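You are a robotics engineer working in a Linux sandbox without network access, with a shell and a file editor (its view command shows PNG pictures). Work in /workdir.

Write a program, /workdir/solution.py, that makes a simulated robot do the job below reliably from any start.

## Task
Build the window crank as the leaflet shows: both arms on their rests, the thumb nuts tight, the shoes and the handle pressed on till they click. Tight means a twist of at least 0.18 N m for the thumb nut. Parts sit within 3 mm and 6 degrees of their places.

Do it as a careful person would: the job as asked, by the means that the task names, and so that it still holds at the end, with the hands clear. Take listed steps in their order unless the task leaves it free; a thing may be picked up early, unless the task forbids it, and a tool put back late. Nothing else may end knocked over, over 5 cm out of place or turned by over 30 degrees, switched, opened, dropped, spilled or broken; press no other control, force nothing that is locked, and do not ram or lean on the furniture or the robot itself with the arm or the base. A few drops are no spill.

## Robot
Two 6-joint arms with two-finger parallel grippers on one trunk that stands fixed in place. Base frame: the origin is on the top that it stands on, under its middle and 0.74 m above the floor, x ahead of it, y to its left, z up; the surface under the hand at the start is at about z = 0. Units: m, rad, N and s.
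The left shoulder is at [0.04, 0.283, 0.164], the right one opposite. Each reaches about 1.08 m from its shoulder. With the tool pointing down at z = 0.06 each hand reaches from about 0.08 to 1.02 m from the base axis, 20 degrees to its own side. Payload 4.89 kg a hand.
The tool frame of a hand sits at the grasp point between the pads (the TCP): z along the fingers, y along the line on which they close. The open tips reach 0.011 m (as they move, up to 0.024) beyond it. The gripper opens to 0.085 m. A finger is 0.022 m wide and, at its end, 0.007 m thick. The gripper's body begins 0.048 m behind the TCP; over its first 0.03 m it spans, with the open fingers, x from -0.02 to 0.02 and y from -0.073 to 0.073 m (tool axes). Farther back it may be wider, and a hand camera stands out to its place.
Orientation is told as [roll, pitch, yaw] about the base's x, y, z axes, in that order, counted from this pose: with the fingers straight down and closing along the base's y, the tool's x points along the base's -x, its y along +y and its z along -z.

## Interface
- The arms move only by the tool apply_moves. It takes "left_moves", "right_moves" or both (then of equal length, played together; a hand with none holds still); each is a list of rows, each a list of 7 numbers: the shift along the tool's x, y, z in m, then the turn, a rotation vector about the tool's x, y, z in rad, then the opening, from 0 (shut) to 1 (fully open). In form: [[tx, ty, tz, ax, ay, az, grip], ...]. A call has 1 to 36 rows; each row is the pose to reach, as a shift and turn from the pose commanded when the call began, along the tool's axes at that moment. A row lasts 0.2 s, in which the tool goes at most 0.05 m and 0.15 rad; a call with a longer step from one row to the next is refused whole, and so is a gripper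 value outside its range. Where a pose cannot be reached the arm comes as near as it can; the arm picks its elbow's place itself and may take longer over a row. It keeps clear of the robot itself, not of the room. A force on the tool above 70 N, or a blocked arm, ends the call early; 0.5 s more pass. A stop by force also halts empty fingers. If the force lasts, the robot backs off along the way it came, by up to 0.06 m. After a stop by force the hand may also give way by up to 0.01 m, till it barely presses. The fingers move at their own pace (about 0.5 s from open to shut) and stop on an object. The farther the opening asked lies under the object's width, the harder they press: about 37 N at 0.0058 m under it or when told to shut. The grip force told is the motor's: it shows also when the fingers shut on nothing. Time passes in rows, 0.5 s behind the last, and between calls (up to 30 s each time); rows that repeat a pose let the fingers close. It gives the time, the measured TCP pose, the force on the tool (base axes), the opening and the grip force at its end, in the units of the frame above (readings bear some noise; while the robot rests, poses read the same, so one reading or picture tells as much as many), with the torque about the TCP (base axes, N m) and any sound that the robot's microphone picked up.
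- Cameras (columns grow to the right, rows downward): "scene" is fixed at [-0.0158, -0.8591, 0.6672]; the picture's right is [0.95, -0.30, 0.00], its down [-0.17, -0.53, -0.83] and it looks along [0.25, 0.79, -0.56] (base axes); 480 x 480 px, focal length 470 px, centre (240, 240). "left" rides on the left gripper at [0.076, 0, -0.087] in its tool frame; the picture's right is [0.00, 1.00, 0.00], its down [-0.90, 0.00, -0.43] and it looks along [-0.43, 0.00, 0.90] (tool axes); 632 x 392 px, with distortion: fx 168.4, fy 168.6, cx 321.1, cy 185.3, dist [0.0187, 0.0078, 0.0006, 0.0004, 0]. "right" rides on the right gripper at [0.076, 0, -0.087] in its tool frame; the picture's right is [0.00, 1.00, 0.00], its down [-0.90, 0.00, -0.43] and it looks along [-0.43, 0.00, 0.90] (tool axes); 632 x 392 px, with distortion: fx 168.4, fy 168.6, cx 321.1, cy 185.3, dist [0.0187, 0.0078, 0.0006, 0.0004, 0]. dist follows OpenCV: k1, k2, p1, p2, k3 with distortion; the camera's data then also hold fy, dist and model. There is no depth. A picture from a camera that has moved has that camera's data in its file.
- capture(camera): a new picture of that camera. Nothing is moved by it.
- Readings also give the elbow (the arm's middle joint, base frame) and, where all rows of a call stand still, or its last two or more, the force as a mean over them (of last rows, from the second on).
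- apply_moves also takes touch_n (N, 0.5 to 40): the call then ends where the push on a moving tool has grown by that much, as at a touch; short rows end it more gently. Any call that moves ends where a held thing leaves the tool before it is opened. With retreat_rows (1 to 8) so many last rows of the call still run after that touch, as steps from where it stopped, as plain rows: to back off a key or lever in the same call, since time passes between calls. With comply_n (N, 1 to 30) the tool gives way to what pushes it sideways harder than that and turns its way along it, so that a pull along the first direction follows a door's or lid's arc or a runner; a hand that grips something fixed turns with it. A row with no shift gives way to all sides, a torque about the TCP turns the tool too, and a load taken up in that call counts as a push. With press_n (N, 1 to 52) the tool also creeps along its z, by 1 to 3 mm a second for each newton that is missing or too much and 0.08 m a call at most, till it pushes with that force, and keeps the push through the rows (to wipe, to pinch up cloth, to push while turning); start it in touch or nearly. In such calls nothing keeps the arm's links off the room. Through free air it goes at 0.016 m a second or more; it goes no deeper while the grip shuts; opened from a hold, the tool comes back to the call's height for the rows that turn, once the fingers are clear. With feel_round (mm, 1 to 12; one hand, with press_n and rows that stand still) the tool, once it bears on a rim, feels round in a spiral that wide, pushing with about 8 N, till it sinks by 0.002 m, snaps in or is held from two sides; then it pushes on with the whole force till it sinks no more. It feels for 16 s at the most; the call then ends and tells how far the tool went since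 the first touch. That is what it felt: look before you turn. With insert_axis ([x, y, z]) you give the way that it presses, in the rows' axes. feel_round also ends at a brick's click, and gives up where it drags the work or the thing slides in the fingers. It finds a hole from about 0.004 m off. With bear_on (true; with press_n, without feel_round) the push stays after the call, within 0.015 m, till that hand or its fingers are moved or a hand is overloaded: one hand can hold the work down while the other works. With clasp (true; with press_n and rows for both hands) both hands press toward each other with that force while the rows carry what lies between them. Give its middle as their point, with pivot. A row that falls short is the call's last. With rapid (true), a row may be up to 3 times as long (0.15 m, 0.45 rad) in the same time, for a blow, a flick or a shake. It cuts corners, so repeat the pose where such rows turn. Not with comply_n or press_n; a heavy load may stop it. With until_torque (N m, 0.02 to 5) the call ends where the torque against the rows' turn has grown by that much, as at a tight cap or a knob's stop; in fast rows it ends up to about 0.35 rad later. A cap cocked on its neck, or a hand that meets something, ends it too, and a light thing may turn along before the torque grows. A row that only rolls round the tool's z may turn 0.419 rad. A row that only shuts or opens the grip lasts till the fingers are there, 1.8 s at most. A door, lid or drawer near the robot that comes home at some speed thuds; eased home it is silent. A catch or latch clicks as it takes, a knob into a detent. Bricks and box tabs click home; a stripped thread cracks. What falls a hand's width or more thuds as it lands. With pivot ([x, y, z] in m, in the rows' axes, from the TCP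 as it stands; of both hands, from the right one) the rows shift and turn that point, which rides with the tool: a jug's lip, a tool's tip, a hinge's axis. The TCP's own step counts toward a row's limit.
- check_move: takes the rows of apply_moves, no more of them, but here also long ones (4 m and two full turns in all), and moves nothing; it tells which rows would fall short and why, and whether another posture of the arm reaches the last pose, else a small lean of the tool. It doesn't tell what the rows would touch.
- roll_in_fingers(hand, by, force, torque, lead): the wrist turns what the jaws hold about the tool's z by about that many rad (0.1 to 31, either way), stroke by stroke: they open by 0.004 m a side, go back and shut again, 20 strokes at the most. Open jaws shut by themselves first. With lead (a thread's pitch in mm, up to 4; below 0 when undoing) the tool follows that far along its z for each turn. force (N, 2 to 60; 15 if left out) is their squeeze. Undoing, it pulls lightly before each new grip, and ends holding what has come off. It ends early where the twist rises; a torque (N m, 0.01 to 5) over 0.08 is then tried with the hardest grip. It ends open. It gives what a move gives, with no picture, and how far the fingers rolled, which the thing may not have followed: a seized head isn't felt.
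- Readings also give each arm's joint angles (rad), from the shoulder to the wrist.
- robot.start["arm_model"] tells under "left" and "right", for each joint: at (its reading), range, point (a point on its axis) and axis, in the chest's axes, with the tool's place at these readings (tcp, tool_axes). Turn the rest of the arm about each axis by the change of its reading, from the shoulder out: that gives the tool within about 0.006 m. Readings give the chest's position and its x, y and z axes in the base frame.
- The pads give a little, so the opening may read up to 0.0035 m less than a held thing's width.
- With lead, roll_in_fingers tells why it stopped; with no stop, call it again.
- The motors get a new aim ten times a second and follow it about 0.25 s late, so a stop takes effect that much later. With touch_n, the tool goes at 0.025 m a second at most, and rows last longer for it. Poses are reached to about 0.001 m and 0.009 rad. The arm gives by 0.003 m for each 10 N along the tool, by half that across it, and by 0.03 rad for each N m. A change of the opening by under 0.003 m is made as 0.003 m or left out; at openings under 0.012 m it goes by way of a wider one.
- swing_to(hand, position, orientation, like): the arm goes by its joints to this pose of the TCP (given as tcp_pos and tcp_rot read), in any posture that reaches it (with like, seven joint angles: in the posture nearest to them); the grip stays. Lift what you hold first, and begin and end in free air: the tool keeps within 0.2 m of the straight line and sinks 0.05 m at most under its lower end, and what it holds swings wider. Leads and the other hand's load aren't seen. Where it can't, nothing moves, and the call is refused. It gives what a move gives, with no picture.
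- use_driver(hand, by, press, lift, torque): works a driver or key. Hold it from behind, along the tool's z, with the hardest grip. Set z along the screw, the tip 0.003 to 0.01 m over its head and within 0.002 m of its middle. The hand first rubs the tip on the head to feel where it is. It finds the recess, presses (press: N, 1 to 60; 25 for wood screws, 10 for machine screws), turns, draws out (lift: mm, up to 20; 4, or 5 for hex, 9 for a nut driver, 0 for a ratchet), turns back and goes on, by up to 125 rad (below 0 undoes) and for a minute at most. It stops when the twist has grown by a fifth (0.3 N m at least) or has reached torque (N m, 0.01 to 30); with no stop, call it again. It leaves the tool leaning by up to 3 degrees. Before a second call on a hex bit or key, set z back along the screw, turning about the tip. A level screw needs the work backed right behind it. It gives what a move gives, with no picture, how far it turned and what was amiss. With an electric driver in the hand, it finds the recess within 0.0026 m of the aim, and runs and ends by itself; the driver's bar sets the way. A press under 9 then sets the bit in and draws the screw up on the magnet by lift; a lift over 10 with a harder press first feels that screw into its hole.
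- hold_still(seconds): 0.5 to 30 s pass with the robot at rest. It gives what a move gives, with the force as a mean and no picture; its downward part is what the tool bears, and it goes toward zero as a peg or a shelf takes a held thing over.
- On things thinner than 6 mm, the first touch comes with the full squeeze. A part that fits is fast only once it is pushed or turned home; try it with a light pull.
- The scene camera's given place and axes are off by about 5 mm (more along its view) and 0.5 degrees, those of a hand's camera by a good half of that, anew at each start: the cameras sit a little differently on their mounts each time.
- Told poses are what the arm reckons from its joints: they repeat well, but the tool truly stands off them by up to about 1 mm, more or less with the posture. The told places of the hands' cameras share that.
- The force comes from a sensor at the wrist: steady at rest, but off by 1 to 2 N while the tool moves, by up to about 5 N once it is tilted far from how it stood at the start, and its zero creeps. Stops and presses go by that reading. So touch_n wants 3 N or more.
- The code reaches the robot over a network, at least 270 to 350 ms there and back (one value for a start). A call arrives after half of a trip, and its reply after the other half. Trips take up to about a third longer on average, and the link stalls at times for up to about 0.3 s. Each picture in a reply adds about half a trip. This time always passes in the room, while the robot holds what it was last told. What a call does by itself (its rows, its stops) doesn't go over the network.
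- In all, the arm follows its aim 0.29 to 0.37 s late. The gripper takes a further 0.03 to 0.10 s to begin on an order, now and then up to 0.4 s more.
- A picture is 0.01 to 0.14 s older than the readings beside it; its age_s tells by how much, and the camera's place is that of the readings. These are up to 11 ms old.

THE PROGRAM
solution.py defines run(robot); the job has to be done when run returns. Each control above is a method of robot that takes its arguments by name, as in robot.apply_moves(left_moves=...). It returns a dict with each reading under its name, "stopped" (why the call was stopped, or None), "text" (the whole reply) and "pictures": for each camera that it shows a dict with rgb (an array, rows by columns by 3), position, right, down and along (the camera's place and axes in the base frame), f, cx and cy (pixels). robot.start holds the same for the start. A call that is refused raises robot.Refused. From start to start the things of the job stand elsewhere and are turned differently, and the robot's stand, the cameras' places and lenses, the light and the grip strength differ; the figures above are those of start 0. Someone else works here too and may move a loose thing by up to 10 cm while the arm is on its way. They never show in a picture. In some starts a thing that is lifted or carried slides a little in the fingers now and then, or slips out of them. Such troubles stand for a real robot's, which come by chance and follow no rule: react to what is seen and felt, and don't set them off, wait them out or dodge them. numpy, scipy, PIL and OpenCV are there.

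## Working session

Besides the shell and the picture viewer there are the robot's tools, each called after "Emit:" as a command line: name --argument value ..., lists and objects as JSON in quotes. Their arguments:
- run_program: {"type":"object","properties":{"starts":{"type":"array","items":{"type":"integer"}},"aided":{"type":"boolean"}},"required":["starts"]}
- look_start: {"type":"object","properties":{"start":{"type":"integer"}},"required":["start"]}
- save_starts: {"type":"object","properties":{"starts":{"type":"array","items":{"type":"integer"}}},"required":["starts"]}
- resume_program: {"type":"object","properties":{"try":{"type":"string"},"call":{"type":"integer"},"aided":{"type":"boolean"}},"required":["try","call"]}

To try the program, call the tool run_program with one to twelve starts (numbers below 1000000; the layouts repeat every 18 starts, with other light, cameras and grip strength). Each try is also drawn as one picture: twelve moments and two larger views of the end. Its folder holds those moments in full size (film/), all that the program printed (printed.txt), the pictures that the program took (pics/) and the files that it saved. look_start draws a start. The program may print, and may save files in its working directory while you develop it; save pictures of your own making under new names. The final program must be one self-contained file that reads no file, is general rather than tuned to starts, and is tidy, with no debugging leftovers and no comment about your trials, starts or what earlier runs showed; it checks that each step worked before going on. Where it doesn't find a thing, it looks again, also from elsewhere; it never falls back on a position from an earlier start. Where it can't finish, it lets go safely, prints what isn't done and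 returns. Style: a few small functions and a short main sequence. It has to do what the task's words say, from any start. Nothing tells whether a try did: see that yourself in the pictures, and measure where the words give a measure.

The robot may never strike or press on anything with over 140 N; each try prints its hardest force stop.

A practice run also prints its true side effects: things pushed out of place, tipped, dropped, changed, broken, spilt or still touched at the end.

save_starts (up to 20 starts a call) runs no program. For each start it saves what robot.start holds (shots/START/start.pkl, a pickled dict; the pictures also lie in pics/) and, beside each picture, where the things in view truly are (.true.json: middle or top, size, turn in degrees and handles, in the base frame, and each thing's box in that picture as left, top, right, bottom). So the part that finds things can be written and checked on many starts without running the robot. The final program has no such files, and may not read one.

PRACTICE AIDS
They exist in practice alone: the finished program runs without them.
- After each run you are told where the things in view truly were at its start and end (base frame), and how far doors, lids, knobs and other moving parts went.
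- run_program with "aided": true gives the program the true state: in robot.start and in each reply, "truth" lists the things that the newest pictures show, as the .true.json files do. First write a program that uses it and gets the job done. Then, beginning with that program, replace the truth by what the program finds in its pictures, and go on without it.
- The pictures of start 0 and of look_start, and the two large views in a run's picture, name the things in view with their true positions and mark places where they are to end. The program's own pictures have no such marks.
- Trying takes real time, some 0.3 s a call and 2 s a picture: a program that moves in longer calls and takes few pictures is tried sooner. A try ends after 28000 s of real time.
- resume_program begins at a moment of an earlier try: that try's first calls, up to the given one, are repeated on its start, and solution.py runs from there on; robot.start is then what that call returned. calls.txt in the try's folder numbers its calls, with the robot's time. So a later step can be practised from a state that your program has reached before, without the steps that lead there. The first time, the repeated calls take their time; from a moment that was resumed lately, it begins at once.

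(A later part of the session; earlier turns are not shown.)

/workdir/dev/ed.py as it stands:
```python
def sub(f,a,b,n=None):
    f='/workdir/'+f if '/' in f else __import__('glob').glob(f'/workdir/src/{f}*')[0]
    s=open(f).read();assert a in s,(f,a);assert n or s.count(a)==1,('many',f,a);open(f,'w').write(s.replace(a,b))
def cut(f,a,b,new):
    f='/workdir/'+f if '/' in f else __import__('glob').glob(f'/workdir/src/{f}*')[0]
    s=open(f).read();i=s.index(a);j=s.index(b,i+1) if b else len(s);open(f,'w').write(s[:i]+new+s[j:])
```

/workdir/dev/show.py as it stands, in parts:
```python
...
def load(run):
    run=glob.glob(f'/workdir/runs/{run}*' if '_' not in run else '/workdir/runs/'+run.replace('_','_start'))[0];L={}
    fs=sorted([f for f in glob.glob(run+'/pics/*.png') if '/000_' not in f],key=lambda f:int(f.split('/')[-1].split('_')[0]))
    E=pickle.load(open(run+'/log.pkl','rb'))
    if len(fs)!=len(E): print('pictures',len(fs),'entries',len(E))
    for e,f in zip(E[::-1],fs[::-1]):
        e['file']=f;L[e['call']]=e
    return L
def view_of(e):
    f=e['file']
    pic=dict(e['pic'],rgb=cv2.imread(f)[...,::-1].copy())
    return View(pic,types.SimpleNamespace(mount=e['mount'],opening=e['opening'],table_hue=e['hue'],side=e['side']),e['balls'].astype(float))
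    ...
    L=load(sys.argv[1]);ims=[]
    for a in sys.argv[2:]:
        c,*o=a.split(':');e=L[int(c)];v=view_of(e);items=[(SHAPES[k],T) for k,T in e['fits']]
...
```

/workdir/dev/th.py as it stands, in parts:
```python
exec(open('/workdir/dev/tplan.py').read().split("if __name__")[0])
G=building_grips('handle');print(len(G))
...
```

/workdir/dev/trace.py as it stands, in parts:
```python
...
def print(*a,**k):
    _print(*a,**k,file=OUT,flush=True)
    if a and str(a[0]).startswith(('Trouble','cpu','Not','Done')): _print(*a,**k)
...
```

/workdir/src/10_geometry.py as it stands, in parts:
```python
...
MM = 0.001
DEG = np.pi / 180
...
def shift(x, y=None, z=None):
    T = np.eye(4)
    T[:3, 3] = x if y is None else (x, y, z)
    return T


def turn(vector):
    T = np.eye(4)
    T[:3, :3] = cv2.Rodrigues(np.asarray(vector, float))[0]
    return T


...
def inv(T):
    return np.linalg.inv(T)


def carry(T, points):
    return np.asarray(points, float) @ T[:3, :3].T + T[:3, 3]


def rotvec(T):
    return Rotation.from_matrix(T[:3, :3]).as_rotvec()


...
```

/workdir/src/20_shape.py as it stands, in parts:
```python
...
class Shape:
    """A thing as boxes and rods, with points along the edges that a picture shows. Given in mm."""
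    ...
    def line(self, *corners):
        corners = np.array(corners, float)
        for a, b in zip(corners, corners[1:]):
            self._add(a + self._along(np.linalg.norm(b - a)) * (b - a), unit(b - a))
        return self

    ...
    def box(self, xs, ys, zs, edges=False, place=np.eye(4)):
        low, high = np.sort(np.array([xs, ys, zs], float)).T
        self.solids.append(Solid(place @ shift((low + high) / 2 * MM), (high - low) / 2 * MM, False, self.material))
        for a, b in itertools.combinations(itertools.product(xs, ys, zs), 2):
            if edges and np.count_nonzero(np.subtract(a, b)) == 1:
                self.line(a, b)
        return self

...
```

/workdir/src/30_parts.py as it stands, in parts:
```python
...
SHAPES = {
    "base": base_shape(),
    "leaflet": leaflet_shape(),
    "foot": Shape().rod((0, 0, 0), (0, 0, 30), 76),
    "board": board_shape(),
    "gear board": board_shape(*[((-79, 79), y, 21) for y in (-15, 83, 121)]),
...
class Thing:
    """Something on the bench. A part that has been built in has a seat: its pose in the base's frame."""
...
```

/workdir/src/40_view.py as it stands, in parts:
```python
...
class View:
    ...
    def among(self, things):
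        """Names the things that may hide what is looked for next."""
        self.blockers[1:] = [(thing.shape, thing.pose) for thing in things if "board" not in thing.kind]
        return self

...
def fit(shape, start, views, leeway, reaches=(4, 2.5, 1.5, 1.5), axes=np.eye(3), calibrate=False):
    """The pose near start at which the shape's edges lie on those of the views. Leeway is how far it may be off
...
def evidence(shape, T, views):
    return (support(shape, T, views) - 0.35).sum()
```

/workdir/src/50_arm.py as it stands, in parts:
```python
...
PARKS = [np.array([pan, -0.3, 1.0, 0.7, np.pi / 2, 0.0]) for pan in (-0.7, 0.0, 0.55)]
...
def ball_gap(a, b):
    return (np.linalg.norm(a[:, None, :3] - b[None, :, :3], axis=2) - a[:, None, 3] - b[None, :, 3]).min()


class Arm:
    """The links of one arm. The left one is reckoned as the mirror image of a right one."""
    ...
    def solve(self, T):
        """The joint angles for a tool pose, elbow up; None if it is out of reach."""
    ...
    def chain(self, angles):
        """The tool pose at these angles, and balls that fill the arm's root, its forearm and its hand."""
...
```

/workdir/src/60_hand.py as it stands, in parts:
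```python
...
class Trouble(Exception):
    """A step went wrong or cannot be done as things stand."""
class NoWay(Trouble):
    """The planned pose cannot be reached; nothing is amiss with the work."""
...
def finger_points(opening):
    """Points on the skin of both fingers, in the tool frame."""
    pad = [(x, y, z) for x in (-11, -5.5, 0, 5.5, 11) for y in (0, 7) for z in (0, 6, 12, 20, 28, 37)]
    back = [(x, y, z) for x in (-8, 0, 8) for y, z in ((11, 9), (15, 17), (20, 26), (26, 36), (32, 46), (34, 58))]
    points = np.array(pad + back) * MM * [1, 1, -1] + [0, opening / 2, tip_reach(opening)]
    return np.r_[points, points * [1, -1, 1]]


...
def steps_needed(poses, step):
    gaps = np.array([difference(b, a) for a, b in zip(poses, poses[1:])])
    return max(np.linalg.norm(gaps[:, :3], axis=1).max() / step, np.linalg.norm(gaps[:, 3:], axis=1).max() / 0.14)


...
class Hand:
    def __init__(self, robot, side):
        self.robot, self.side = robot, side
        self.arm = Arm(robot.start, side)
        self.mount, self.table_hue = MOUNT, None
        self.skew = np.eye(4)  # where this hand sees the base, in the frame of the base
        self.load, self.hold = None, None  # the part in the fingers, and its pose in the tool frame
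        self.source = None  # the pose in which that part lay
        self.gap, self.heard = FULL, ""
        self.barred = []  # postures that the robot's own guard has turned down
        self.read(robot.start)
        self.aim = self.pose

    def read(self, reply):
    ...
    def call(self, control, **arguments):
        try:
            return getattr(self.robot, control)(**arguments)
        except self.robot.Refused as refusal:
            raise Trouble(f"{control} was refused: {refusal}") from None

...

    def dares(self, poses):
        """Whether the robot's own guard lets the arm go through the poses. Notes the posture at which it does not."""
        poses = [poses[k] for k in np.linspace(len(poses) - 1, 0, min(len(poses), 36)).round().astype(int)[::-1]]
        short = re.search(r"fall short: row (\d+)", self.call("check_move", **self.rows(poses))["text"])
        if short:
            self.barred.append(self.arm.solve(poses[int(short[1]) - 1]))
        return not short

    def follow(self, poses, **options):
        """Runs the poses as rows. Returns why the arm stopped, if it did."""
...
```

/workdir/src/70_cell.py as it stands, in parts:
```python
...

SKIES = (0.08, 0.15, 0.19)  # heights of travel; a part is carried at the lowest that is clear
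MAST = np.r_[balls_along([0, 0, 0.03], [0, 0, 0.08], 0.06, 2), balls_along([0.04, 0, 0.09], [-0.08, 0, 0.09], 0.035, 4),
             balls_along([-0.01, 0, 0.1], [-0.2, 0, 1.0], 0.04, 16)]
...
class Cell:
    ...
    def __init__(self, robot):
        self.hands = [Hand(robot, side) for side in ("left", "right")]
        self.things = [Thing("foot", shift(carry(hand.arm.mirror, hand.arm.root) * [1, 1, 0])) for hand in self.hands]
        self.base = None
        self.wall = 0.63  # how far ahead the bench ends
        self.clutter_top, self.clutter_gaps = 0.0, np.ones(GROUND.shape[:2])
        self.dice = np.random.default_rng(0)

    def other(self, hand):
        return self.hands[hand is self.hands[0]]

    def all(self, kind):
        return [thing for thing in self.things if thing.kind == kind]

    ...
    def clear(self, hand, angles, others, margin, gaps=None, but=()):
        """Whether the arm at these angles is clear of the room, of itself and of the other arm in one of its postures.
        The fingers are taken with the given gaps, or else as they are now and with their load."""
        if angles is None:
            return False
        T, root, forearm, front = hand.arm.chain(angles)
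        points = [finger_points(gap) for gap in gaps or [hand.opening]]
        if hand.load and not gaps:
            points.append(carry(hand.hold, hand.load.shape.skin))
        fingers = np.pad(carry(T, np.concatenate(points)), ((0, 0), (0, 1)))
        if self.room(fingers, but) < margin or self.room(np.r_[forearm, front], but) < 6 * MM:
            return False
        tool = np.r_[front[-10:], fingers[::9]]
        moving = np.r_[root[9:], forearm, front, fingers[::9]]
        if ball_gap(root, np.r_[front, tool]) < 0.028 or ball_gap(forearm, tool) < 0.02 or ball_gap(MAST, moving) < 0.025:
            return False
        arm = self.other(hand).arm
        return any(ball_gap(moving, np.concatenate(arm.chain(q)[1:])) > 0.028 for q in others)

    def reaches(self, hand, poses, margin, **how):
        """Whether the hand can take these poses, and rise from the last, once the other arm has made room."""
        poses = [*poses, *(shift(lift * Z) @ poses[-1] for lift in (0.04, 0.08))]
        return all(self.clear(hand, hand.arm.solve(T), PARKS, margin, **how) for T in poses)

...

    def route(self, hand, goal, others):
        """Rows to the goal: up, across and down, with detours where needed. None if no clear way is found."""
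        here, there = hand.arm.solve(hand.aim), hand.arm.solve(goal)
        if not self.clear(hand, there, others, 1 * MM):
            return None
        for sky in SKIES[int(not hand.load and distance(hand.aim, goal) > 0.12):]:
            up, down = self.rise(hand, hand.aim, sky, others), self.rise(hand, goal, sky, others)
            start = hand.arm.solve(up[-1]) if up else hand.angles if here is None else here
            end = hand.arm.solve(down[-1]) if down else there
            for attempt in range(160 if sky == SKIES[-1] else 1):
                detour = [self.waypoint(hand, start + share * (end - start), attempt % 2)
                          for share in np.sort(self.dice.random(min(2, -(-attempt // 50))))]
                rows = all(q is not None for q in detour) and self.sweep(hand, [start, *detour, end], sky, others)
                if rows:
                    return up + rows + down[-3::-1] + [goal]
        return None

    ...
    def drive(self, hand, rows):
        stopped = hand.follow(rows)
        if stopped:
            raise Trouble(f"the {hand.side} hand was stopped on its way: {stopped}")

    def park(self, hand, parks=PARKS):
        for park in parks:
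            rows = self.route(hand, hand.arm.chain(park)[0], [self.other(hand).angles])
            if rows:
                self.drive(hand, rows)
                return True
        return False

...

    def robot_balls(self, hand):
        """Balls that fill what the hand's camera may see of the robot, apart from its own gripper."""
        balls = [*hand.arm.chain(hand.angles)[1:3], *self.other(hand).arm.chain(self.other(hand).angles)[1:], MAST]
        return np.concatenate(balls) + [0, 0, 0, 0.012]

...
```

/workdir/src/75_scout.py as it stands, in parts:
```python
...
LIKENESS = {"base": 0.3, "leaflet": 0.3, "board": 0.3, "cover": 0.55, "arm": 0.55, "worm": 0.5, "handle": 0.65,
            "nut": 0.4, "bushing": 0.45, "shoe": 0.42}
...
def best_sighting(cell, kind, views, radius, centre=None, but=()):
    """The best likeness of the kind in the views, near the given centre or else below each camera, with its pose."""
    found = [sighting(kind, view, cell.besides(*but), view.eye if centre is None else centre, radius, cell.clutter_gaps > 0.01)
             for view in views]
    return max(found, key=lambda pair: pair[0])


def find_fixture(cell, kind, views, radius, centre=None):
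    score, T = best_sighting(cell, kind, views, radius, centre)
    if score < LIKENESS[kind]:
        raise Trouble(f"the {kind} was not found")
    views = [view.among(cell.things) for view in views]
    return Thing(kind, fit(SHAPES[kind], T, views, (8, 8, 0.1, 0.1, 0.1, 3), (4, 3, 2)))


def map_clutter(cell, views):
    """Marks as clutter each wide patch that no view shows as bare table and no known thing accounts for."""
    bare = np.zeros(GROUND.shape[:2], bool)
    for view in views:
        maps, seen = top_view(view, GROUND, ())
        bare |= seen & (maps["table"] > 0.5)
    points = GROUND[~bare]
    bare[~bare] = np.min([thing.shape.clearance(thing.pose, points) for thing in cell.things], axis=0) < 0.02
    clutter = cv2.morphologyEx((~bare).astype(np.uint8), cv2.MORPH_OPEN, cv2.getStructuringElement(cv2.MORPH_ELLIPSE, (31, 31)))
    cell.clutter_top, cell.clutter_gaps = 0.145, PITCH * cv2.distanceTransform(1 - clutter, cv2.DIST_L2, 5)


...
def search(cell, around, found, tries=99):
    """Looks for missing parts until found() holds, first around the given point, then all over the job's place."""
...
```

```bash
cd /workdir; cat > /tmp/t.py <<'E'
exec(open('/workdir/dev/show.py').read().split("if __name__")[0])
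import json
for run in sorted(glob.glob('/workdir/runs/02[1235]_start*')):
    s=int(run.split('start')[1]);E=pickle.load(open(run+'/log.pkl','rb'))
    tr={}
    for e in E[:30]:
        t=e['truth']
        while isinstance(t,dict): t=t.get('things') or list(t.values())[0]
        for x in t or []: tr.setdefault(x['name'],x)
    th=dict((k,T) for k,T in E[-1]['things'])
    if 'leaflet' not in th or 'leaflet' not in tr: print(s,'none',list(tr));continue
    L=tr['leaflet'];T=th['leaflet'];b=tr['crank operator base']
    B=shift(*b['centre'][:2],0)@turn(b['yaw']*DEG*Z)
    print(s,s%18,'truth',np.array(L['centre'])*1e3,L['yaw'],np.array(L['size'])*1e3,'in mine',carry(inv(T),L['centre'])*1e3,'yaw',round(rotvec(T)[2]/DEG,1),'base',np.array(b['centre'][:2])*1e3,b['yaw'],'mine',th['base'][:2,3]*1e3,round(rotvec(th['base'])[2]/DEG,1))
print(L,list(tr))
E
./py /tmp/t.py
```

```text
Traceback (most recent call last):
  File "/tmp/t.py", line 7, in <module>
    t=e['truth']
      ~^^^^^^^^^
KeyError: 'truth'
```

```bash
cd /workdir; sed -i "s/t=e\['truth'\]/t=e.get('truth')/" /tmp/t.py; ./py /tmp/t.py | cut -c1-220
```

```text
36 none []
43 none []
36 none []
39 none []
41 none []
43 none []
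54 0 truth [535.  30. 133.] -89.0 [420. 193. 265.] in mine [ -0.3  96.3 133.2] yaw -89.0 base [333. -49.] -90.0 mine [333.8 -47.7] -90.7
55 1 truth [590.  20. 133.] -90.0 [420. 193. 265.] in mine [ 48.4  96.5 132.9] yaw -90.1 base [321.  15.] -91.0 mine [319.9  13.7] -91.2
56 2 truth [590. -30. 133.] -90.0 [420. 193. 265.] in mine [-16.6  95.9 132.7] yaw -89.5 base [360. -48.] -89.0 mine [359.5 -49.1] -89.0
57 3 truth [593. 119. 133.] -89.0 [420. 193. 265.] in mine [ -0.8  93.2 133.1] yaw -88.5 base [315. 111.] -122.0 mine [313.8 108.8] -121.4
58 4 truth [594.  12. 133.] -91.0 [420. 193. 265.] in mine [-44.   94.2 132.9] yaw -91.1 base [316.  18.] -107.0 mine [316.8  18.6] -107.2
59 5 truth [590.  20. 133.] -90.0 [420. 193. 265.] in mine [  2.5  96.1 132.5] yaw -89.8 base [331.  11.] 77.0 mine [330.1  11.8] 76.3
60 6 truth [595.  38. 133.] -90.0 [420. 193. 265.] in mine [ 29.4  94.8 132.9] yaw -90.3 base [347.  22.] -91.0 mine [344.3  21.8] -91.7
61 7 truth [588. -62. 133.] -90.0 [420. 193. 265.] in mine [  3.6  95.1 133.3] yaw -90.2 base [351. -76.] -85.0 mine [350.2 -76. ] -85.5
62 8 truth [590.  20. 133.] -90.0 [420. 193. 265.] in mine [-49.   93.3 133.1] yaw -90.0 base [329.  23.] -90.0 mine [330.2  22.9] -90.8
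63 9 truth [542.  28. 133.] -89.0 [420. 193. 265.] in mine [ -0.3  92.9 134. ] yaw -88.9 base [259.  44.] 137.0 mine [255.8  44.3] 136.8
64 10 truth [594. -88. 133.] -91.0 [420. 193. 265.] in mine [  1.5  92.7 133.1] yaw -91.7 base [371. -82.] -91.0 mine [372.9 -97.2] -89.3
65 11 truth [590. -80. 133.] -90.0 [420. 193. 265.] in mine [ -3.8  92.5 133.3] yaw -90.2 base [386. -65.] -87.0 mine [384.9 -65.1] -87.2
66 12 truth [593.  19. 133.] -89.0 [420. 193. 265.] in mine [ 49.4  95.2 132.5] yaw -88.8 base [417.  30.] -89.0 mine [417.1  30.6] -88.6
67 13 truth [ 541. -338.  133.] -89.0 [420. 193. 265.] in mine [  4.6  94.6 133.1] yaw -89.3 base [ 297. -338.] -93.0 mine [ 294.7 -337. ] -94.1
68 14 truth [590.  17. 133.] -89.0 [420. 193. 265.] in mine [ -0.7  92.9 132.8] yaw -89.0 base [396.  30.] -81.0 mine [395.8  29.6] -81.1
69 15 truth [540. -80. 133.] -90.0 [420. 193. 265.] in mine [  3.1  94.6 133.5] yaw -90.1 base [322. -71.] -75.0 mine [320.  -73.1] -75.5
70 16 truth [594. -15. 133.] -90.0 [420. 193. 265.] in mine [ 43.6  93.9 132.8] yaw -90.4 base [364. -20.] -93.0 mine [363.  -18.9] -93.1
71 17 truth [581. -50. 133.] -89.0 [420. 193. 265.] in mine [  0.8  93.  133.5] yaw -89.2 base [336.  15.] -115.0 mine [333.2  18.4] 64.4
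{'name': 'leaflet', 'centre': [0.581, -0.05, 0.133], 'size': [0.42, 0.193, 0.265], 'yaw': -89.0, 'tilt': 0, 'foot_top_z': [0.0, 0.265]} ['crank operator base', 'bushing', 'gear arm', 'worm shaft', 'gear cover', 'slide sh
```

```bash
cd /workdir; cat > /tmp/t.py <<'E'
exec(open('/workdir/dev/show.py').read().split("if __name__")[0])
def truth(E):
    tr={}
    for e in E:
        t=e.get('truth')
        while isinstance(t,dict): t=t.get('things') or list(t.values())[0]
        for x in t or []: tr.setdefault(x['name'],x)
    return tr
def full(h):
    s = Shape("grey", 6).box((-210, 210), (0, 172), (0, 297), place=turn(-27 * DEG * X))
    y=h*np.tan(27*DEG)
    return s.line((-210, y, h), (-210, 0, 0), (210, 0, 0), (210, y, h))
shapes=[full(132),full(260)]
for s in range(54,72):
    L=load(('023_%d' if s<60 else '025_%d')%s);E=[L[c] for c in sorted(L)]
    tr=truth(E[:30]);th=dict((k,T) for k,T in E[-1]['things']);T=th['leaflet']
    sv=[e for e in E[:6] if len(e['things'])==2];views=[view_of(e).among([Thing('base',th['base'])]) for e in sv]
    out=[]
    for sh in shapes:
        t=time.time()
        Ts=[fit(sh,T@shift(d*MM,0,0),views,(4,4,.1,.1,.1,1),(3,2)) for d in range(-72,73,8)]
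        ev=np.array([evidence(sh,U,views) for U in Ts]);err=np.array([carry(inv(U),tr['leaflet']['centre'])[0]*1e3 for U in Ts]);k=ev.argmax()
        far=np.abs(err-err[k])>10
        out.append(f"err {err[k]:5.1f} ev {ev[k]:5.0f} next {ev[far].max():5.0f} ({err[far][ev[far].argmax()]:.0f}) {time.time()-t:.0f}s")
    print(s,len(views),round(carry(inv(T),tr['leaflet']['centre'])[0]*1e3),*out,sep=' | ')
E
./py /tmp/t.py
```

```text
54 | 6 | 0 | err  -0.9 ev   215 next   146 (23) 0s | err  -0.6 ev   213 next   135 (23) 0s
55 | 6 | 48 | err   2.4 ev   192 next   149 (13) 0s | err   2.2 ev   191 next   146 (13) 0s
56 | 6 | -17 | err   3.0 ev   102 next    17 (26) 0s | err   2.9 ev    96 next    12 (25) 0s
57 | 6 | -1 | err  -0.8 ev    51 next     4 (-39) 0s | err  -0.6 ev    51 next    -1 (16) 0s
58 | 6 | -44 | err  -2.4 ev   168 next   111 (20) 0s | err  -2.5 ev   167 next   107 (20) 0s
59 | 6 | 3 | err   2.6 ev   152 next   119 (-8) 0s | err   2.7 ev   152 next   114 (-8) 0s
60 | 6 | 29 | err   8.0 ev   130 next    75 (26) 0s | err   9.0 ev   123 next    69 (29) 0s
61 | 6 | 4 | err   3.8 ev    21 next   -45 (-8) 0s | err   3.2 ev    15 next   -49 (-7) 0s
62 | 6 | -49 | err   0.3 ev   143 next   118 (-10) 0s | err   0.7 ev   143 next   111 (-11) 0s
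63 | 6 | 0 | err   0.1 ev   194 next   139 (-10) 0s | err  -0.6 ev   193 next   127 (-11) 0s
64 | 6 | 2 | err   1.3 ev    54 next    -9 (13) 0s | err   1.1 ev    54 next   -15 (14) 0s
65 | 6 | -4 | err  -3.4 ev   113 next    55 (-14) 0s | err  -3.7 ev   110 next    49 (-15) 0s
66 | 6 | 49 | err   1.1 ev   142 next    97 (16) 0s | err   1.1 ev   141 next    98 (15) 0s
67 | 6 | 5 | err   4.4 ev    62 next    28 (-7) 0s | err   3.4 ev    55 next    21 (15) 0s
68 | 6 | -1 | err  -0.7 ev   173 next   127 (-13) 0s | err  -0.7 ev   174 next   125 (-12) 0s
69 | 6 | 3 | err  -5.2 ev   108 next    35 (19) 0s | err  -5.5 ev   104 next    25 (19) 0s
70 | 6 | 44 | err   2.5 ev   156 next   103 (17) 0s | err   2.6 ev   156 next   103 (17) 0s
71 | 6 | 1 | err   0.1 ev    70 next     6 (-40) 0s | err  -0.2 ev    68 next     7 (12) 0s
```

```bash
cd /workdir; grep -n "def follow" -A28 runs/025_start62/solution.py; ls runs/025_start62/film; cat runs/028_start70/trace.txt | cut -c1-420 | head -12
```

```text
752:    def follow(self, poses, **options):
753-        """Runs the poses as rows. Returns why the arm stopped, if it did."""
754-        while poses:
755-            poses = [T for a, b in zip([self.aim, *poses], poses) for T in straight(a, b, 0.048)]
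756-            steps, poses = [inv(self.aim) @ T for T in poses[:36]], poses[36:]
757-            rows = [[*map(float, T[:3, 3]), *map(float, rotvec(T)), float(self.gap / FULL)] for T in steps]
758-            self.read(self.call("apply_moves", **{self.side + "_moves": rows}, **options))
759-            aim = self.aim @ steps[-1]
760-            error = difference(self.pose, aim)
761-            if self.reply["stopped"] or "press_n" in options or np.linalg.norm(error[:3]) > 3 * MM:
762-                self.aim = self.pose
763-            else:
764-                self.aim = nudged(aim, error * np.repeat([1.0 if distance(aim, self.aim) > 0.04 else 0.4, 0.3], 3))
765-            self.check_load()
766-            if self.reply["stopped"] or distance(self.pose, aim) > 0.02 and not options:
767-                return self.reply["stopped"] or "it fell short"
768-        return None
769-
770-    def glide(self, goal, step=0.04, **options):
771-        return self.follow(straight(self.aim, goal, step), **options)
772-
773-    def settle(self, goal):
774-        """Goes to the pose, and tries again while the joints' friction leaves the tool off it."""
775-        for _ in range(5):
776-            self.glide(goal)
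777-            if distance(self.pose, goal) < 0.3 * MM and np.linalg.norm(difference(self.pose, goal)[3:]) < 0.25 * DEG:
778-                break
779-
780-    def press(self, force, way=None, rows=2, **options):
00_0s.png
01_20s.png
02_60s.png
03_86s.png
04_104s.png
05_140s.png
06_170s.png
07_218s.png
08_267s.png
09_319s.png
10_398s.png
11_465s.png
== step 3 at call 96
cpu 18 calls 104
```

View /workdir/runs/025_start62/film.png

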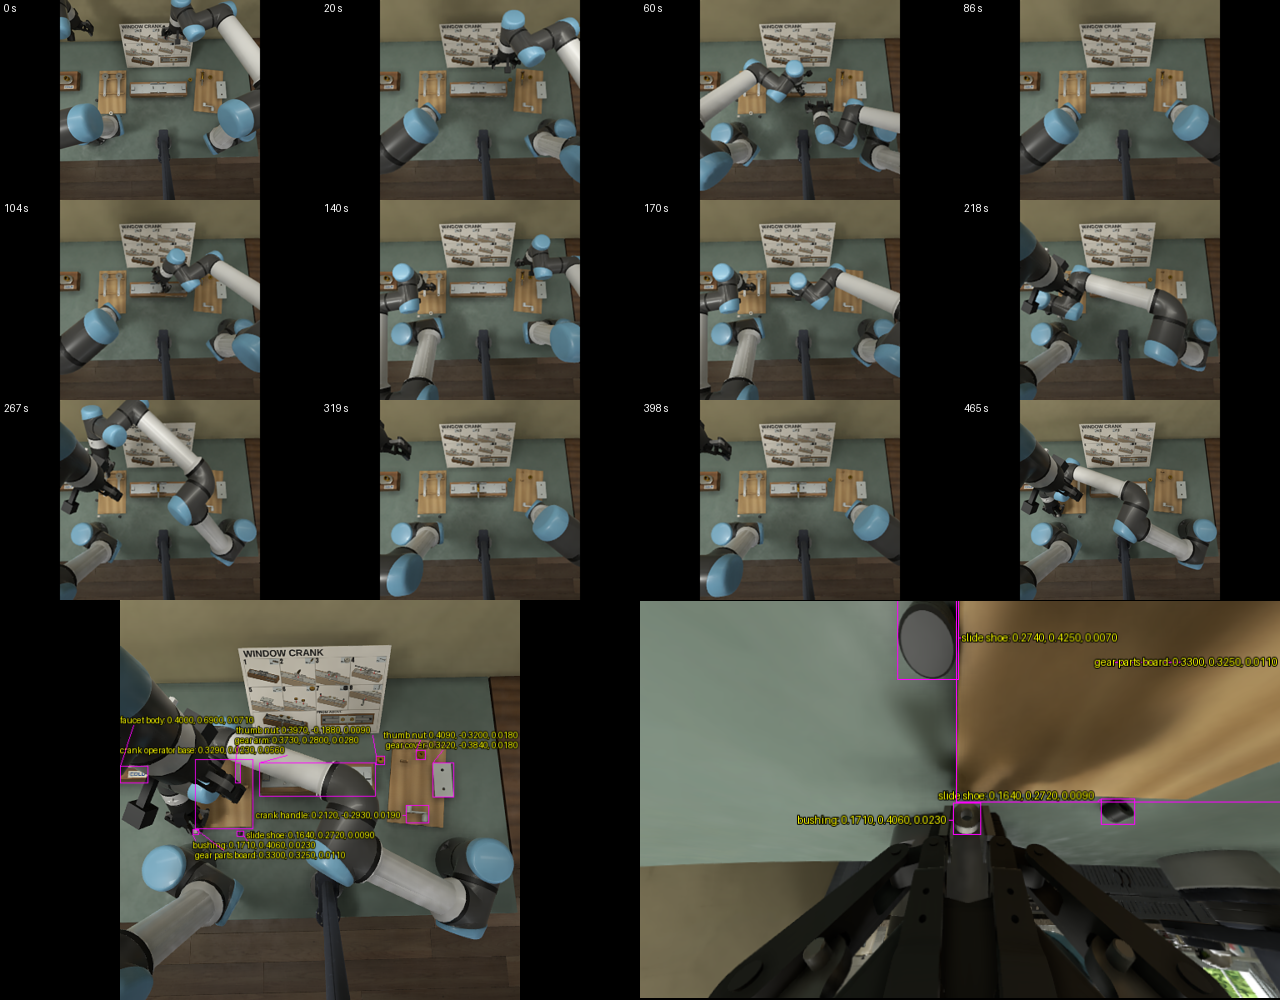

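```bash
cd /workdir; grep -h "leant\|blocked\|passed its" runs/02[2-5]_start*/trace.txt | grep "#" | cut -c1-260; grep -l "leant" runs/*/trace.txt; cut -c1-250 runs/025_start67/trace.txt | head -30;  cat > /tmp/t.py <<'E'
exec(open('/workdir/dev/core.py').read())
s=pickle.load(open('/workdir/shots/0/start.pkl','rb'))
a=Arm(s,'right')
for p in PARKS:
    T,r,f,h=a.chain(p);print(T[:3,3],T[:3,2],'max x',(np.r_[f,h][:,0]+np.r_[f,h][:,3]).max(),'max z',(np.r_[f,h][:,2]+np.r_[f,h][:,3]).max())
E
./py /tmp/t.py
```

```text
  #102 apply r {} p[ 382.7 -416.6  746.6] f[ 1.8 -0.2  0.1] o37.3 the right wrist leant on something, up to 103 N | hardest press of base, trunk or arm so far: 96 N | stopped in row 4 (right hand): the arm was blocked (hand on something outside)
  #105 apply r {} p[ 497.2 -196.3   61.4] f[-2.5  1.9  2.1] o85.1 stopped in row 19 (right hand): the force on the tool passed its limit at 70 N (the readings are from after the stop)
  #123 apply l {} p[411.4 249.5 804.2] f[0.8 0.2 0.2] o85.3 the left wrist leant on something, up to 61 N | hardest press of base, trunk or arm so far: 56 N | stopped in row 11 (left hand): the arm was blocked (hand on something outside)
runs/025_start62/trace.txt
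runs/025_start67/trace.txt
looking over the bench
Trouble: the crank side's label was not found
Trouble: the crank side's label was not found
Trouble: the crank side's label was not found
Trouble: the crank side's label was not found
Trouble: the left hand was stopped on its way: None
  #123 apply l {} p[411.4 249.5 804.2] f[0.8 0.2 0.2] o85.3 the left wrist leant on something, up to 61 N | hardest press of base, trunk or arm so far: 56 N | stopped in row 11 (left hand): the arm was blocked (hand on something outside)
Trouble: the left hand was stopped on its way: stopped in row 11 (left hand): the arm was blocked (hand on something outside); the commanded pose is now the measured one
Trouble: the crank side's label was not found
Traceback (most recent call last):
  File "solution.py", line 1769, in run
    print(name);attempt(cell,step)
                ~~~~~~~^^^^^^^^^^^
  File "solution.py", line 1648, in attempt
    raise Trouble(f"it failed {tries} times")
<run_path>.Trouble: it failed 7 times

cpu 74 calls 144
[ 0.32 -0.46  0.63] [ 0.  0. -1.] max x 0.3744791357801047 max z 0.9299115952454233
[ 0.29 -0.29  0.63] [ 0.  0. -1.] max x 0.3290203811188447 max z 0.9299115952454233
[ 0.18 -0.19  0.63] [ 0.  0. -1.] max x 0.2333647101630872 max z 0.9299115952454233
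```

```bash
cd /workdir; cat dev/tplan.py | cut -c1-260; ls dev; cat runs/027_start70/trace.txt | cut -c1-330 | head -20
```

```text
exec(open('/workdir/dev/core.py').read())
def world(k):
    w=pickle.load(open(f'/workdir/dev/world{k}.pkl','rb'));cell=Cell(types.SimpleNamespace(start=w['start']));cell.things=[]
    for kind,n,T in w['things']:
        t=Thing(kind,T);t.shape=SHAPES[n];cell.things.append(t)
    if k==12:
        p=min(cell.all('nut'),key=lambda p:-p.pose[1,3]);p.pose=shift(.441,-.172,.0128)@turn(-np.pi/2*X)
    cell.base=cell.all('base')[0];cell.clutter_top,cell.clutter_gaps=.145,w['gaps'].astype(float);return cell
lean=lambda T:angle_between(T[:3,2],-Z)/DEG
def seq():
    yield 'worm',[shift(0,0,.08)],0
    for x in STUDS: yield 'bushing',spun(shift(x,0,.071)),.018
    for x in STUDS: yield 'arm',[shift(x, 0, 0.077) @ turn(np.pi * (x < 0) * Z)],0
    yield 'cover',[shift(0, 0, 0.081) @ turn(a * Z) for a in (0, np.pi)],0
    for x in STUDS: yield 'nut',spun(shift(x,0,.1104)),0
    for x in (-.158,.158): yield 'shoe',spun(shift(x,0,.088)),0
if __name__=='__main__':
  for k in map(int,sys.argv[1:]):
    cell=world(k);o=[];t0=time.time()
    for kind,seats,drop in seq():
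        goals=[(0,cell.base.pose@shift(drop*Z)@s) for s in seats];near=goals[0][1][:3,3]
        if not loose(cell,kind): o.append('none');continue
        part=min(loose(cell,kind),key=lambda p:np.linalg.norm(p.middle-near));txt=kind[0];t=time.time()
        for _ in range(4):
            if kind=='bushing' and part.pose[2,2]<0: part.pose=part.pose@turn(np.pi*X)
            way=stands_ready(cell,part) and plan(cell,part,building_grips(kind),goals)
            if way: txt+=f"{way.hand.side[0].upper()}{way.grip.cost:.1f}";break
            way=plan(cell,part,turning_grips(kind),free_spots(cell,part))
            if not way: txt+='***FAIL';break
            txt+=f"[{way.hand.side[0]}{angle_between(part.pose[:3,2],Z)/DEG:.0f}:{lean(part.pose@way.grip.tool):.0f}/{lean(way.goal@way.grip.tool):.0f}:{angle_between(way.goal[:3,2],Z)/DEG:.0f}]"
            part.pose=way.goal.copy()
            if abs(part.pose[2,2])>.7: part.pose=frame(part.pose[:3,3],Z*np.sign(part.pose[2,2]),part.pose[:3,0])
            part.pose[2,3]-=lowest(part.shape,part.pose)
        part.seat=seats[0];cell.move_base(cell.base.pose);o.append(txt+(f'({time.time()-t:.0f}s)' if time.time()-t>3 else ''))
    print(k,*o)
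ba.py
cal.pkl
calall.py
col.py
collect.py
core.py
core0.py
ed.py
ex.py
fake.py
mbase.py
mkworld.py
mparts.py
pbase.pkl
probe.py
probe_h.py
sheet.py
show.py
t1.py
th.py
thold.py
tmeasure.py
top.py
tplan.py
trace.py
v.py
why.py
world0.pkl
world1.pkl
world10.pkl
world11.pkl
world12.pkl
world13.pkl
world14.pkl
world15.pkl
world16.pkl
world17.pkl
world2.pkl
world3.pkl
world4.pkl
world5.pkl
world6.pkl
world7.pkl
world8.pkl
world9.pkl
x1.py
== step 3 at call 96
{'stopped': None, 'every row is in reach': '', 'pictures': {}} every row is in reach
{'stopped': None, 'every row is in reach': '', 'pictures': {}} every row is in reach
{'stopped': None, 'right hand would fall short': 'row 24, 25, 26, 27, 28, 29, 30, 31, 32, 33, 34, 35 (row 24: joint 6 at its end (1 is at the shoulder); short by 0.004 m and 0.768 rad; another posture of the arm reaches the last pose)', 'pictures': {}} right hand would fall short: row 24, 25, 26, 27, 28, 29, 30, 31, 32, 33, 34, 
{'stopped': None, 'right hand would fall short': 'row 23, 24, 25, 26, 27, 28, 29 (row 23: joint 6 at its end (1 is at the shoulder); short by 0.005 m and 0.942 rad; another posture of the arm reaches the last pose)', 'pictures': {}} right hand would fall short: row 23, 24, 25, 26, 27, 28, 29 (row 23: joint 6 at its end (1 is at 
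{'stopped': None, 'right hand would fall short': 'row 23, 24, 25, 26, 27, 28, 29, 30, 31, 32, 33 (row 23: joint 6 at its end (1 is at the shoulder); short by 0.006 m and 0.908 rad; another posture of the arm reaches the last pose)', 'pictures': {}} right hand would fall short: row 23, 24, 25, 26, 27, 28, 29, 30, 31, 32, 33 (row 
{'stopped': None, 'right hand would fall short': 'row 24, 25, 26, 27, 28 (row 24: joint 6 at its end (1 is at the shoulder); short by 0.005 m and 0.873 rad; another posture of the arm reaches the last pose)', 'pictures': {}} right hand would fall short: row 24, 25, 26, 27, 28 (row 24: joint 6 at its end (1 is at the shoulder); s
cpu 18 calls 108
```

```bash
cd /workdir; cut -c1-400 runs/028_start70/printed.txt | head; sed -n '/^STOP=/,$p' runs/028_start70/solution.py | cut -c1-220; cut -c1-300 runs/026_start70/printed.txt | head -20
```

```text
cpu 18 calls 104
STOP=3
def experiment(cell):
    rng=np.random.default_rng(1);out=[];raw=cell.hands[0].robot.r
    for hand in cell.hands[::-1]:
      other=cell.other(hand);sg=1 if hand.side=='right' else -1
      for park in PARKS[::2]:
        cell.park(hand,[PARKS[1]]);cell.park(other,[park]);n=0;t0=time.time()
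        while n<(110 if sg>0 else 40) and time.time()-t0<200:
            gap=rng.choice([FULL,.03])
            aim=[np.array([.06,sg*.282,0]),np.array([.06,-sg*.282,0]),np.array([0,0,0.])][rng.choice(3,p=[.5,.35,.15])]
            a=rng.uniform(-1.3,1.3);p=aim+heading(a)*rng.uniform(.14,.24)+Z*rng.uniform(.03,.16)
            T=upright(p,rng.uniform(0,6.3))@turn(rng.uniform(-.7,.7)*Y)
            q=hand.arm.solve(T)
            if not cell.clear(hand,q,[other.angles],MM): continue
            more=[shift(-heading(a)*.005*k)@T for k in range(1,21)]
            more=list(itertools.takewhile(lambda T:hand.arm.solve(T) is not None and abs(hand.arm.solve(T)[5]-q[5])<1,more))
            rows=len(more)>8 and cell.route(hand,T,[other.angles])
            if not rows: continue
            rows=[rows[i] for i in sorted(set(np.linspace(0,len(rows)-1,16).round().astype(int)))]+more
            hand.gap=float(gap)
            try: d=raw.check_move(**hand.rows(rows))
            except raw.Refused as e: print('refused',e);continue
            finally: hand.gap=FULL
            n+=1;out.append((hand.side,other.angles,[hand.arm.solve(R) for R in rows],d['text'],gap))
    pickle.dump(out,open('probe.pkl','wb'))
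FAILED 3 SystemError() ',hand.pose[:3,3],hand.angles,'other',self.other(hand).angles,'\n',[l for l in hand.reply['text'].split('\n') if not l.startswith(('left_','right_','chest','truth'))]);raise SystemError
                                                                                                                                                                                                                                                                                            ^^^^^^^^^^^^^^^^
SystemError

cpu 1 calls 100
```

```bash
cd /workdir; cat > /tmp/t.py <<'E'
exec(open('/workdir/dev/core.py').read())
P=pickle.load(open('/workdir/runs/028_start70/probe.pkl','rb'))
s=pickle.load(open('/workdir/shots/16/start.pkl','rb'));A={k:Arm(s,k) for k in('left','right')}
print(len(P),A['right'].offsets,A['right'].root)
R=collections.defaultdict(list)
for side,oq,qs,text,gap in P:
    m=re.search(r"fall short: row (\d+).*\(row \d+: ([^;]*)",text)
    if not m: continue
    k=int(m[1])-1;q=qs[k]
    if q is None or k<16: 
        if k<16: print('early',k,m[2])
        if q is None: continue
    T,root,fore,front=A[side].chain(q);o=A['left' if side=='right' else 'right'].chain(oq)
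    F=np.pad(carry(T,finger_points(gap)),((0,0),(0,1)))
    mine=dict(fing=F,grip=front[-5:-2],cam=front[-2:],barrel=front[-10:-5],wrist=front[:8],fore=fore,upper=root[9:])
    tgt=dict(base=root[:5],sh=root[5:9],up=root[9:],fore=fore,obase=o[1][:5],osh=o[1][5:9],oup=o[1][9:],ofore=o[2],ofront=o[3],mast=MAST)
    g=sorted((ball_gap(a,b)*1e3,i,j) for i,a in mine.items() for j,b in tgt.items() if not (i in('fore','upper') and j in('base','sh','up','fore')) and not(i=='wrist' and j=='fore'))
    R[(m[2][:60],g[0][1],g[0][2])].append(round(g[0][0]))
for k,v in sorted(R.items()): print(k,sorted(v))
E
./py /tmp/t.py
```

```text
300 [0.   0.14 0.01 0.01 0.13 0.13] [ 0.06 -0.42  0.16]
early 12 the arm would meet the other arm
('the arm would meet the other arm', 'barrel', 'osh') [16]
('the arm would meet the other arm', 'barrel', 'oup') [-8, -5, 3, 7, 14, 16, 38]
('the arm would meet the other arm', 'cam', 'obase') [-10]
('the arm would meet the other arm', 'cam', 'osh') [-12, -3, -3, -1, 2, 5, 7, 7, 7, 8, 11, 13, 15]
('the arm would meet the other arm', 'cam', 'oup') [6, 14, 18]
('the arm would meet the other arm', 'fing', 'obase') [14, 18]
('the arm would meet the other arm', 'fing', 'osh') [2, 5, 9, 10, 10, 11, 12, 12, 14, 16, 22]
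('the arm would meet the other arm', 'fore', 'mast') [24, 26]
('the arm would meet the other arm', 'grip', 'obase') [12, 16, 17, 21]
('the arm would meet the other arm', 'grip', 'osh') [0, 2, 5, 7, 12, 15, 16, 16, 17, 17, 18, 18, 19, 20, 20, 21, 23, 24, 24, 29]
('the arm would meet the other arm', 'grip', 'oup') [29, 37]
('the arm would meet the other arm', 'wrist', 'mast') [-7, 0, 18, 28]
('the arm would meet the other arm', 'wrist', 'obase') [12]
('the arm would meet the other arm', 'wrist', 'oup') [6, 8, 26]
("the arm would meet the robot's body", 'barrel', 'mast') [-23]
("the arm would meet the robot's body", 'cam', 'base') [31]
("the arm would meet the robot's body", 'cam', 'mast') [-38]
("the arm would meet the robot's body", 'cam', 'sh') [-2, 0, 0, 3, 3, 3, 16]
("the arm would meet the robot's body", 'fing', 'base') [21]
("the arm would meet the robot's body", 'fing', 'mast') [-33, -32, -31, -29, -28, -19, -13, -10, -8]
("the arm would meet the robot's body", 'fing', 'obase') [13, 25]
("the arm would meet the robot's body", 'fing', 'sh') [0, 13, 15, 16, 21, 22, 22, 23, 24, 30, 32]
("the arm would meet the robot's body", 'grip', 'mast') [-4]
("the arm would meet the robot's body", 'grip', 'sh') [2, 8, 15, 15, 16, 16, 18, 23, 25, 27, 29, 29, 30, 32, 33, 34, 38]
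("the arm would meet the robot's body", 'wrist', 'base') [25, 27, 27, 28, 28, 28, 29, 30, 35]
("the arm would meet the robot's body", 'wrist', 'mast') [-23]
("the arm would meet the robot's body", 'wrist', 'up') [14, 16, 17, 23, 24, 24, 26]
```

```bash
cd /workdir; python3 - <<'E'
exec(open('dev/ed.py').read())
cut('60','    def dares(self, poses):','    def follow(','''    def objection(self, poses):
        """The first of the poses that the robot's own guard would keep the arm from, if there is one."""
        poses = [poses[k] for k in np.linspace(len(poses) - 1, 0, min(len(poses), 36)).round().astype(int)[::-1]]
        short = re.search(r"fall short: row (\\d+)", self.call("check_move", **self.rows(poses))["text"])
        return poses[int(short[1]) - 1] if short else None

''')
sub('60',"        self.barred = []  # postures that the robot's own guard has turned down\n","")
sub('70',"        self.dice = np.random","        self.barred = []  # what the robot's own guard has turned down: a hand, its pose and the other arm's angles\n        self.dice = np.random")
cut('70','        tool = np.r_[front[-10:], fingers[::9]]','    def reaches(','''        fingers = fingers[::5]
        tool, moving = np.r_[front[-10:], fingers], np.r_[root[9:], forearm, front, fingers]
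        if ball_gap(root, np.r_[front, tool]) < OWN or ball_gap(forearm, tool) < 0.02 or ball_gap(MAST, moving) < 0.028:
            return False
        barred = [q for who, pose, q in self.barred if who is hand and steps_needed([pose, T], 0.02) < 1]
        return any(ball_gap(moving, np.concatenate(self.other(hand).arm.chain(q)[1:])) > OTH
                   and all(np.abs(q - bar).max() > 0.1 for bar in barred) for q in others)

''')
cut('70','    def park(self, hand, parks=PARKS):','    def robot_balls(','''    def go(self, hand, goal, then=()):
        """Goes to the goal by a clear way that the robot's own guard allows, too. Returns whether there was one."""
        for _ in range(4):
            rows = self.route(hand, goal, [self.other(hand).angles], then)
            if not rows:
                break
            objection = hand.objection([*rows, *then])
            if objection is None:
                self.drive(hand, rows)
                return True
            self.barred.append((hand, objection, self.other(hand).angles))
        return False

    def park(self, hand, parks=PARKS):
        return any(self.go(hand, hand.arm.chain(park)[0]) for park in parks)

    def travel(self, hand, goal, then=()):
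        """Takes the hand to the goal, after the other arm has made room for it and for the poses to follow."""
        for last in (False, True):
            if self.go(hand, goal, then) or any(self.route(hand, goal, [park], then) and self.park(self.other(hand), [park])
                                                and self.go(hand, goal, then) for park in PARKS):
                return
            if last or not self.park(hand):
                raise NoWay(f"there is no clear way for the {hand.side} hand")

''')
sub('70','''    def route(self, hand, goal, others):
        """Rows to the goal: up, across and down, with detours where needed. None if no clear way is found."""
        here, there = hand.arm.solve(hand.aim), hand.arm.solve(goal)
        if not self.clear(hand, there, others, 1 * MM):
            return None
''','''    def route(self, hand, goal, others, then):
        """Rows to the goal: up, across and down, with detours where needed. None if no clear way is found, or if the
        robot would be in its own way at the poses to follow."""
        here, there = hand.arm.solve(hand.aim), hand.arm.solve(goal)
        if not self.clear(hand, there, others, MM) or not all(self.clear(hand, hand.arm.solve(T), others, -np.inf) for T in then):
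            return None
''')
sub('70','SKIES = (','OWN, OTH = 0.036, 0.028\nSKIES = (')
cut('75','def find_fixture','def map_clutter','''def find_fixture(cell, kind, views, radius, centre=None):
    score, T = best_sighting(cell, kind, views, radius, centre)
    if score < LIKENESS[kind]:
        raise Trouble(f"the {kind} was not found")
    shape, views = SHAPES[kind], [view.among(cell.things) for view in views]
    poses = [fit(shape, T @ shift(slide * MM, 0, 0), views, (6, 8, 0.1, 0.1, 0.1, 3), (4, 3, 2)) for slide in range(-72, 73, 8)]
    return Thing(kind, max(poses, key=lambda T: evidence(shape, T, views)))


''')
E
cat > /tmp/t.py <<'E'
exec(open('/workdir/dev/tplan.py').read().replace("if __name__=='__main__':","for OWN,OTH in eval(sys.argv[1]):\n  print(OWN,OTH)").replace("sys.argv[1:]","sys.argv[2:]"))
E
(./py /tmp/t.py "[(.036,.028)]" 0 1 2 3 4 5 6 7 8 9 10 11 12 13 14 15 16 17 > /tmp/o1 &  ./py /tmp/t.py "[(.04,.038)]" 0 1 2 3 4 5 6 7 8 9 10 11 12 13 14 15 16 17 > /tmp/o2; wait); cat /tmp/o1 /tmp/o2
```

```text
0.036 0.028
0 wL-0.0 b[r90:30/30:30]L0.6 b[l33:18/15:0]L0.6 aR-0.0 aR-0.0 c[r17:17/0:0]R0.1 nR0.3 n[l0:15/15:0]R0.3 s[r0:0/0:0]R0.5(3s) sR0.7
1 wL-0.0 bR0.6 b[l36:21/15:0]L0.6 aR-0.0 aL0.1 cR0.1 nR0.3 n[l11:4/15:0]R0.3 sL0.5 sR0.8
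2 wL-0.0 bR0.6 bR1.3 aL-0.0 aR-0.0 c[r18:18/0:0]R0.4 n[l0:0/0:0]L0.3 nR0.3 sR0.5 s[r0:0/0:0]L0.5
3 wR-0.0 b[r0:0/0:0]L0.6 bL0.6 aL-0.0 aL0.1 cL0.1 nR0.3 nR0.3 s[r94:19/45:30]R0.5 sL0.8
4 wL-0.0 bL0.6 bL0.4 aR0.1 aL0.1 cR0.1 nR0.3 n[l12:4/15:0]R0.3 sL0.5 s[r0:0/0:0]R0.5
5 wL-0.0 b[l39:12/15:15]R0.6 bR1.3 aR-0.0 aL-0.0 cL0.1 nR0.3 n[r58:13/45:0]R0.3 sR0.5 sR0.8
6 wL-0.0 bR0.6 bR0.6 aR-0.0 aL0.1 cR0.1 n[r0:0/0:0]R0.3 n[l11:11/0:0]L0.3 s[l115:5/30:90][r90:30/30:30]R0.5 sR0.8
7 wL-0.0 bL0.6 bR0.6 aL0.1 aR0.1 cL0.1 n[l90:15/60:15]R0.3 nR0.3 s[r0:0/0:0]R0.5 s[l180:60/30:90][r90:30/30:30]R0.5
8 wR-0.0 bR0.6 b[r85:35/30:150]R0.6 aR-0.0 aL0.1 cR0.1 nR0.3 nR0.3 s[r86:11/45:30]L0.5 s[r0:0/0:0]R0.5
9 wL-0.0 bR0.6 bR1.4 aR-0.0 aR0.1 cL0.1 n[r53:38/15:0]L0.3 n[l0:15/15:0]R0.3 sR0.5 sR0.5
10 wL-0.0 b[l38:23/15:0]R0.6 b[l86:41/15:30]L0.6 aL-0.0 aR-0.0 cL0.1 nR0.3 n[r0:15/15:0]R0.3 sL0.5 sR0.5
11 wL-0.0 bR0.6 bR0.6 aL0.1 aR-0.0 cR0.1 n[r52:22/30:0]R0.3 nL0.3 sL0.5 sR0.5
12 wL-0.0 bR0.4 bR0.6 aR-0.0 aL-0.0 cL0.1 n[r90:0/0:90][r90:33/45:15]R0.3(7s) nR0.3 sL0.5 sR0.5
13 wR-0.0 bL0.6 bR0.6 aL0.1 aL-0.0 c[r4:4/0:0]R0.1 nR0.3 n[r0:0/0:0]R0.3 sR0.7 s[r88:13/45:30]R0.5
14 wR-0.0 bL0.6 b[r29:17/15:30]L0.6 aR0.1 aL-0.0 c[r8:8/0:0]R0.1 nL0.3 n[l51:6/45:0]R0.3 s[l87:27/30:30]L0.5 s[r0:15/15:0]L0.5
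15 wL-0.0 bR0.6 bR0.6 aR-0.0 aR-0.0 cL0.1 nR0.3 n[r0:15/15:0]R0.3 sR0.5 s[r20:5/15:0]R0.5
16 wL-0.0 bR0.6 b[r35:11/15:30]L0.6 aL0.1 aR-0.0 c[r18:45/30:15]R0.1 nL0.3 nR0.3 s[l0:0/0:0]R0.5 s[r0:0/0:0]L0.5
17 wL-0.0 bR0.6 bR0.6 aR-0.0 aL0.1 c[r8:8/0:0]R0.4 nR0.3 nR0.3 sR0.7 sR0.5
0.04 0.038
0 wL-0.0 b[r90:30/30:30]L0.6 b[l33:18/15:0]L0.6 aR-0.0 aR-0.0 c[r17:17/0:0]R0.1 nR0.3 n[l0:15/15:0]R0.3 s[r0:0/0:0]R0.5(3s) sR0.8
1 wL-0.0 bR0.6 b[l36:21/15:0]L0.6 aR-0.0 aL0.1 cR0.1 nR0.3 n[l11:6/15:0]R0.3 sL0.5 sR0.8
2 wL-0.0 bR0.6 bR2.0 aL-0.0 aR-0.0 c[r18:18/0:0]R0.4 n[l0:0/0:0]L0.3 nR0.3 sR0.5 s[r0:0/0:0]L0.5
3 wR-0.0 b[r0:0/0:0]L0.6 bL0.6 aL-0.0 aL0.1 cL0.1 nR0.3 nR0.3 s[r94:19/45:30]R0.5 sL1.2
4 wL-0.0 bL0.6 bL0.4 aR0.1 aL0.1 cR0.1 nR0.3 n[l12:4/15:0]R0.3 sL0.5 s[r0:0/0:0]R0.5
5 wL-0.0 b[l39:12/15:15]R0.6 bR1.3 aR-0.0 aL-0.0 cL0.1 nR0.3 n[r58:13/45:0]R0.3 sR0.5 sR1.0
6 wL-0.0 bR0.6 bR0.6 aR-0.0 aL0.1 cR0.1 n[r0:0/0:0]R0.3 n[l11:11/0:0]L0.3 s[l115:5/30:90][r90:30/30:30]R0.5 sR0.8
7 wL-0.0 bL0.6 bR0.6 aL0.1 aR0.1 cL0.1 n[l90:15/60:15]R0.3 nR0.3 s[r0:0/0:0]R0.5 s[l180:60/30:90][r90:30/30:30]R0.5
8 wR-0.0 bR0.6 b***FAIL aR0.1 aL-0.0 cR0.1 nR0.3 nR0.3 s[r86:18/45:30]R0.5(4s) s[r0:0/0:0]L0.5
9 wL-0.0 bR0.6 bR1.4 aR-0.0 aR0.1 cL0.1 n[r53:38/15:0]L0.3 n[l0:0/0:0]R0.3 sR0.5 sR0.7
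10 wL-0.0 b[l38:23/15:0]R0.6 b[l86:41/15:30]L0.6 aL-0.0 aR-0.0 cL0.1 nR0.3 n[r0:15/15:0]R0.3 sL0.5 sR0.5
11 wL-0.0 bR0.6 bR0.6 aL0.1 aR-0.0 cR0.1 n[r52:22/30:0]R0.3 nL0.3 sL0.5 sR0.5
12 wL-0.0 bR0.4 bR0.6 aR-0.0 aL-0.0 cL0.1 n[r90:0/0:90][r90:33/45:15]R0.3(7s) nR0.3 sL0.5 sR0.5
13 wR-0.0 bL0.6 bR0.6 aL0.1 aL-0.0 c[r4:4/0:0]R0.1 nR0.3 n[r0:0/0:0]R0.3 sR0.7 s[r88:13/45:30]R0.5
14 wR-0.0 bL0.6 b[r29:35/30:30]L0.6 aR0.1 aL-0.0 c[r8:8/0:0]R0.1 nL0.3 n[l51:6/45:0]R0.3 s[l87:27/30:30]L0.5 s[r0:15/15:0]L0.5
15 wL-0.0 bR1.3 bR0.6 aR-0.0 aR-0.0 cL0.1 nR0.3 n[l0:15/15:0]R0.3 sR0.5 s[r20:5/15:0]R0.5
16 wL-0.0 bR0.6 b[r35:17/15:30]L0.6 aL0.1 aR-0.0 c[r18:45/30:15]R0.1 nL0.3 nR0.3 s[l0:0/0:0]R0.5 s[r0:0/0:0]L0.5
17 wL-0.0 bR0.6 bR0.6 aR-0.0 aL0.1 c[r8:8/0:0]R0.4 nR0.3 nR0.3 sR0.7 sR0.5
```

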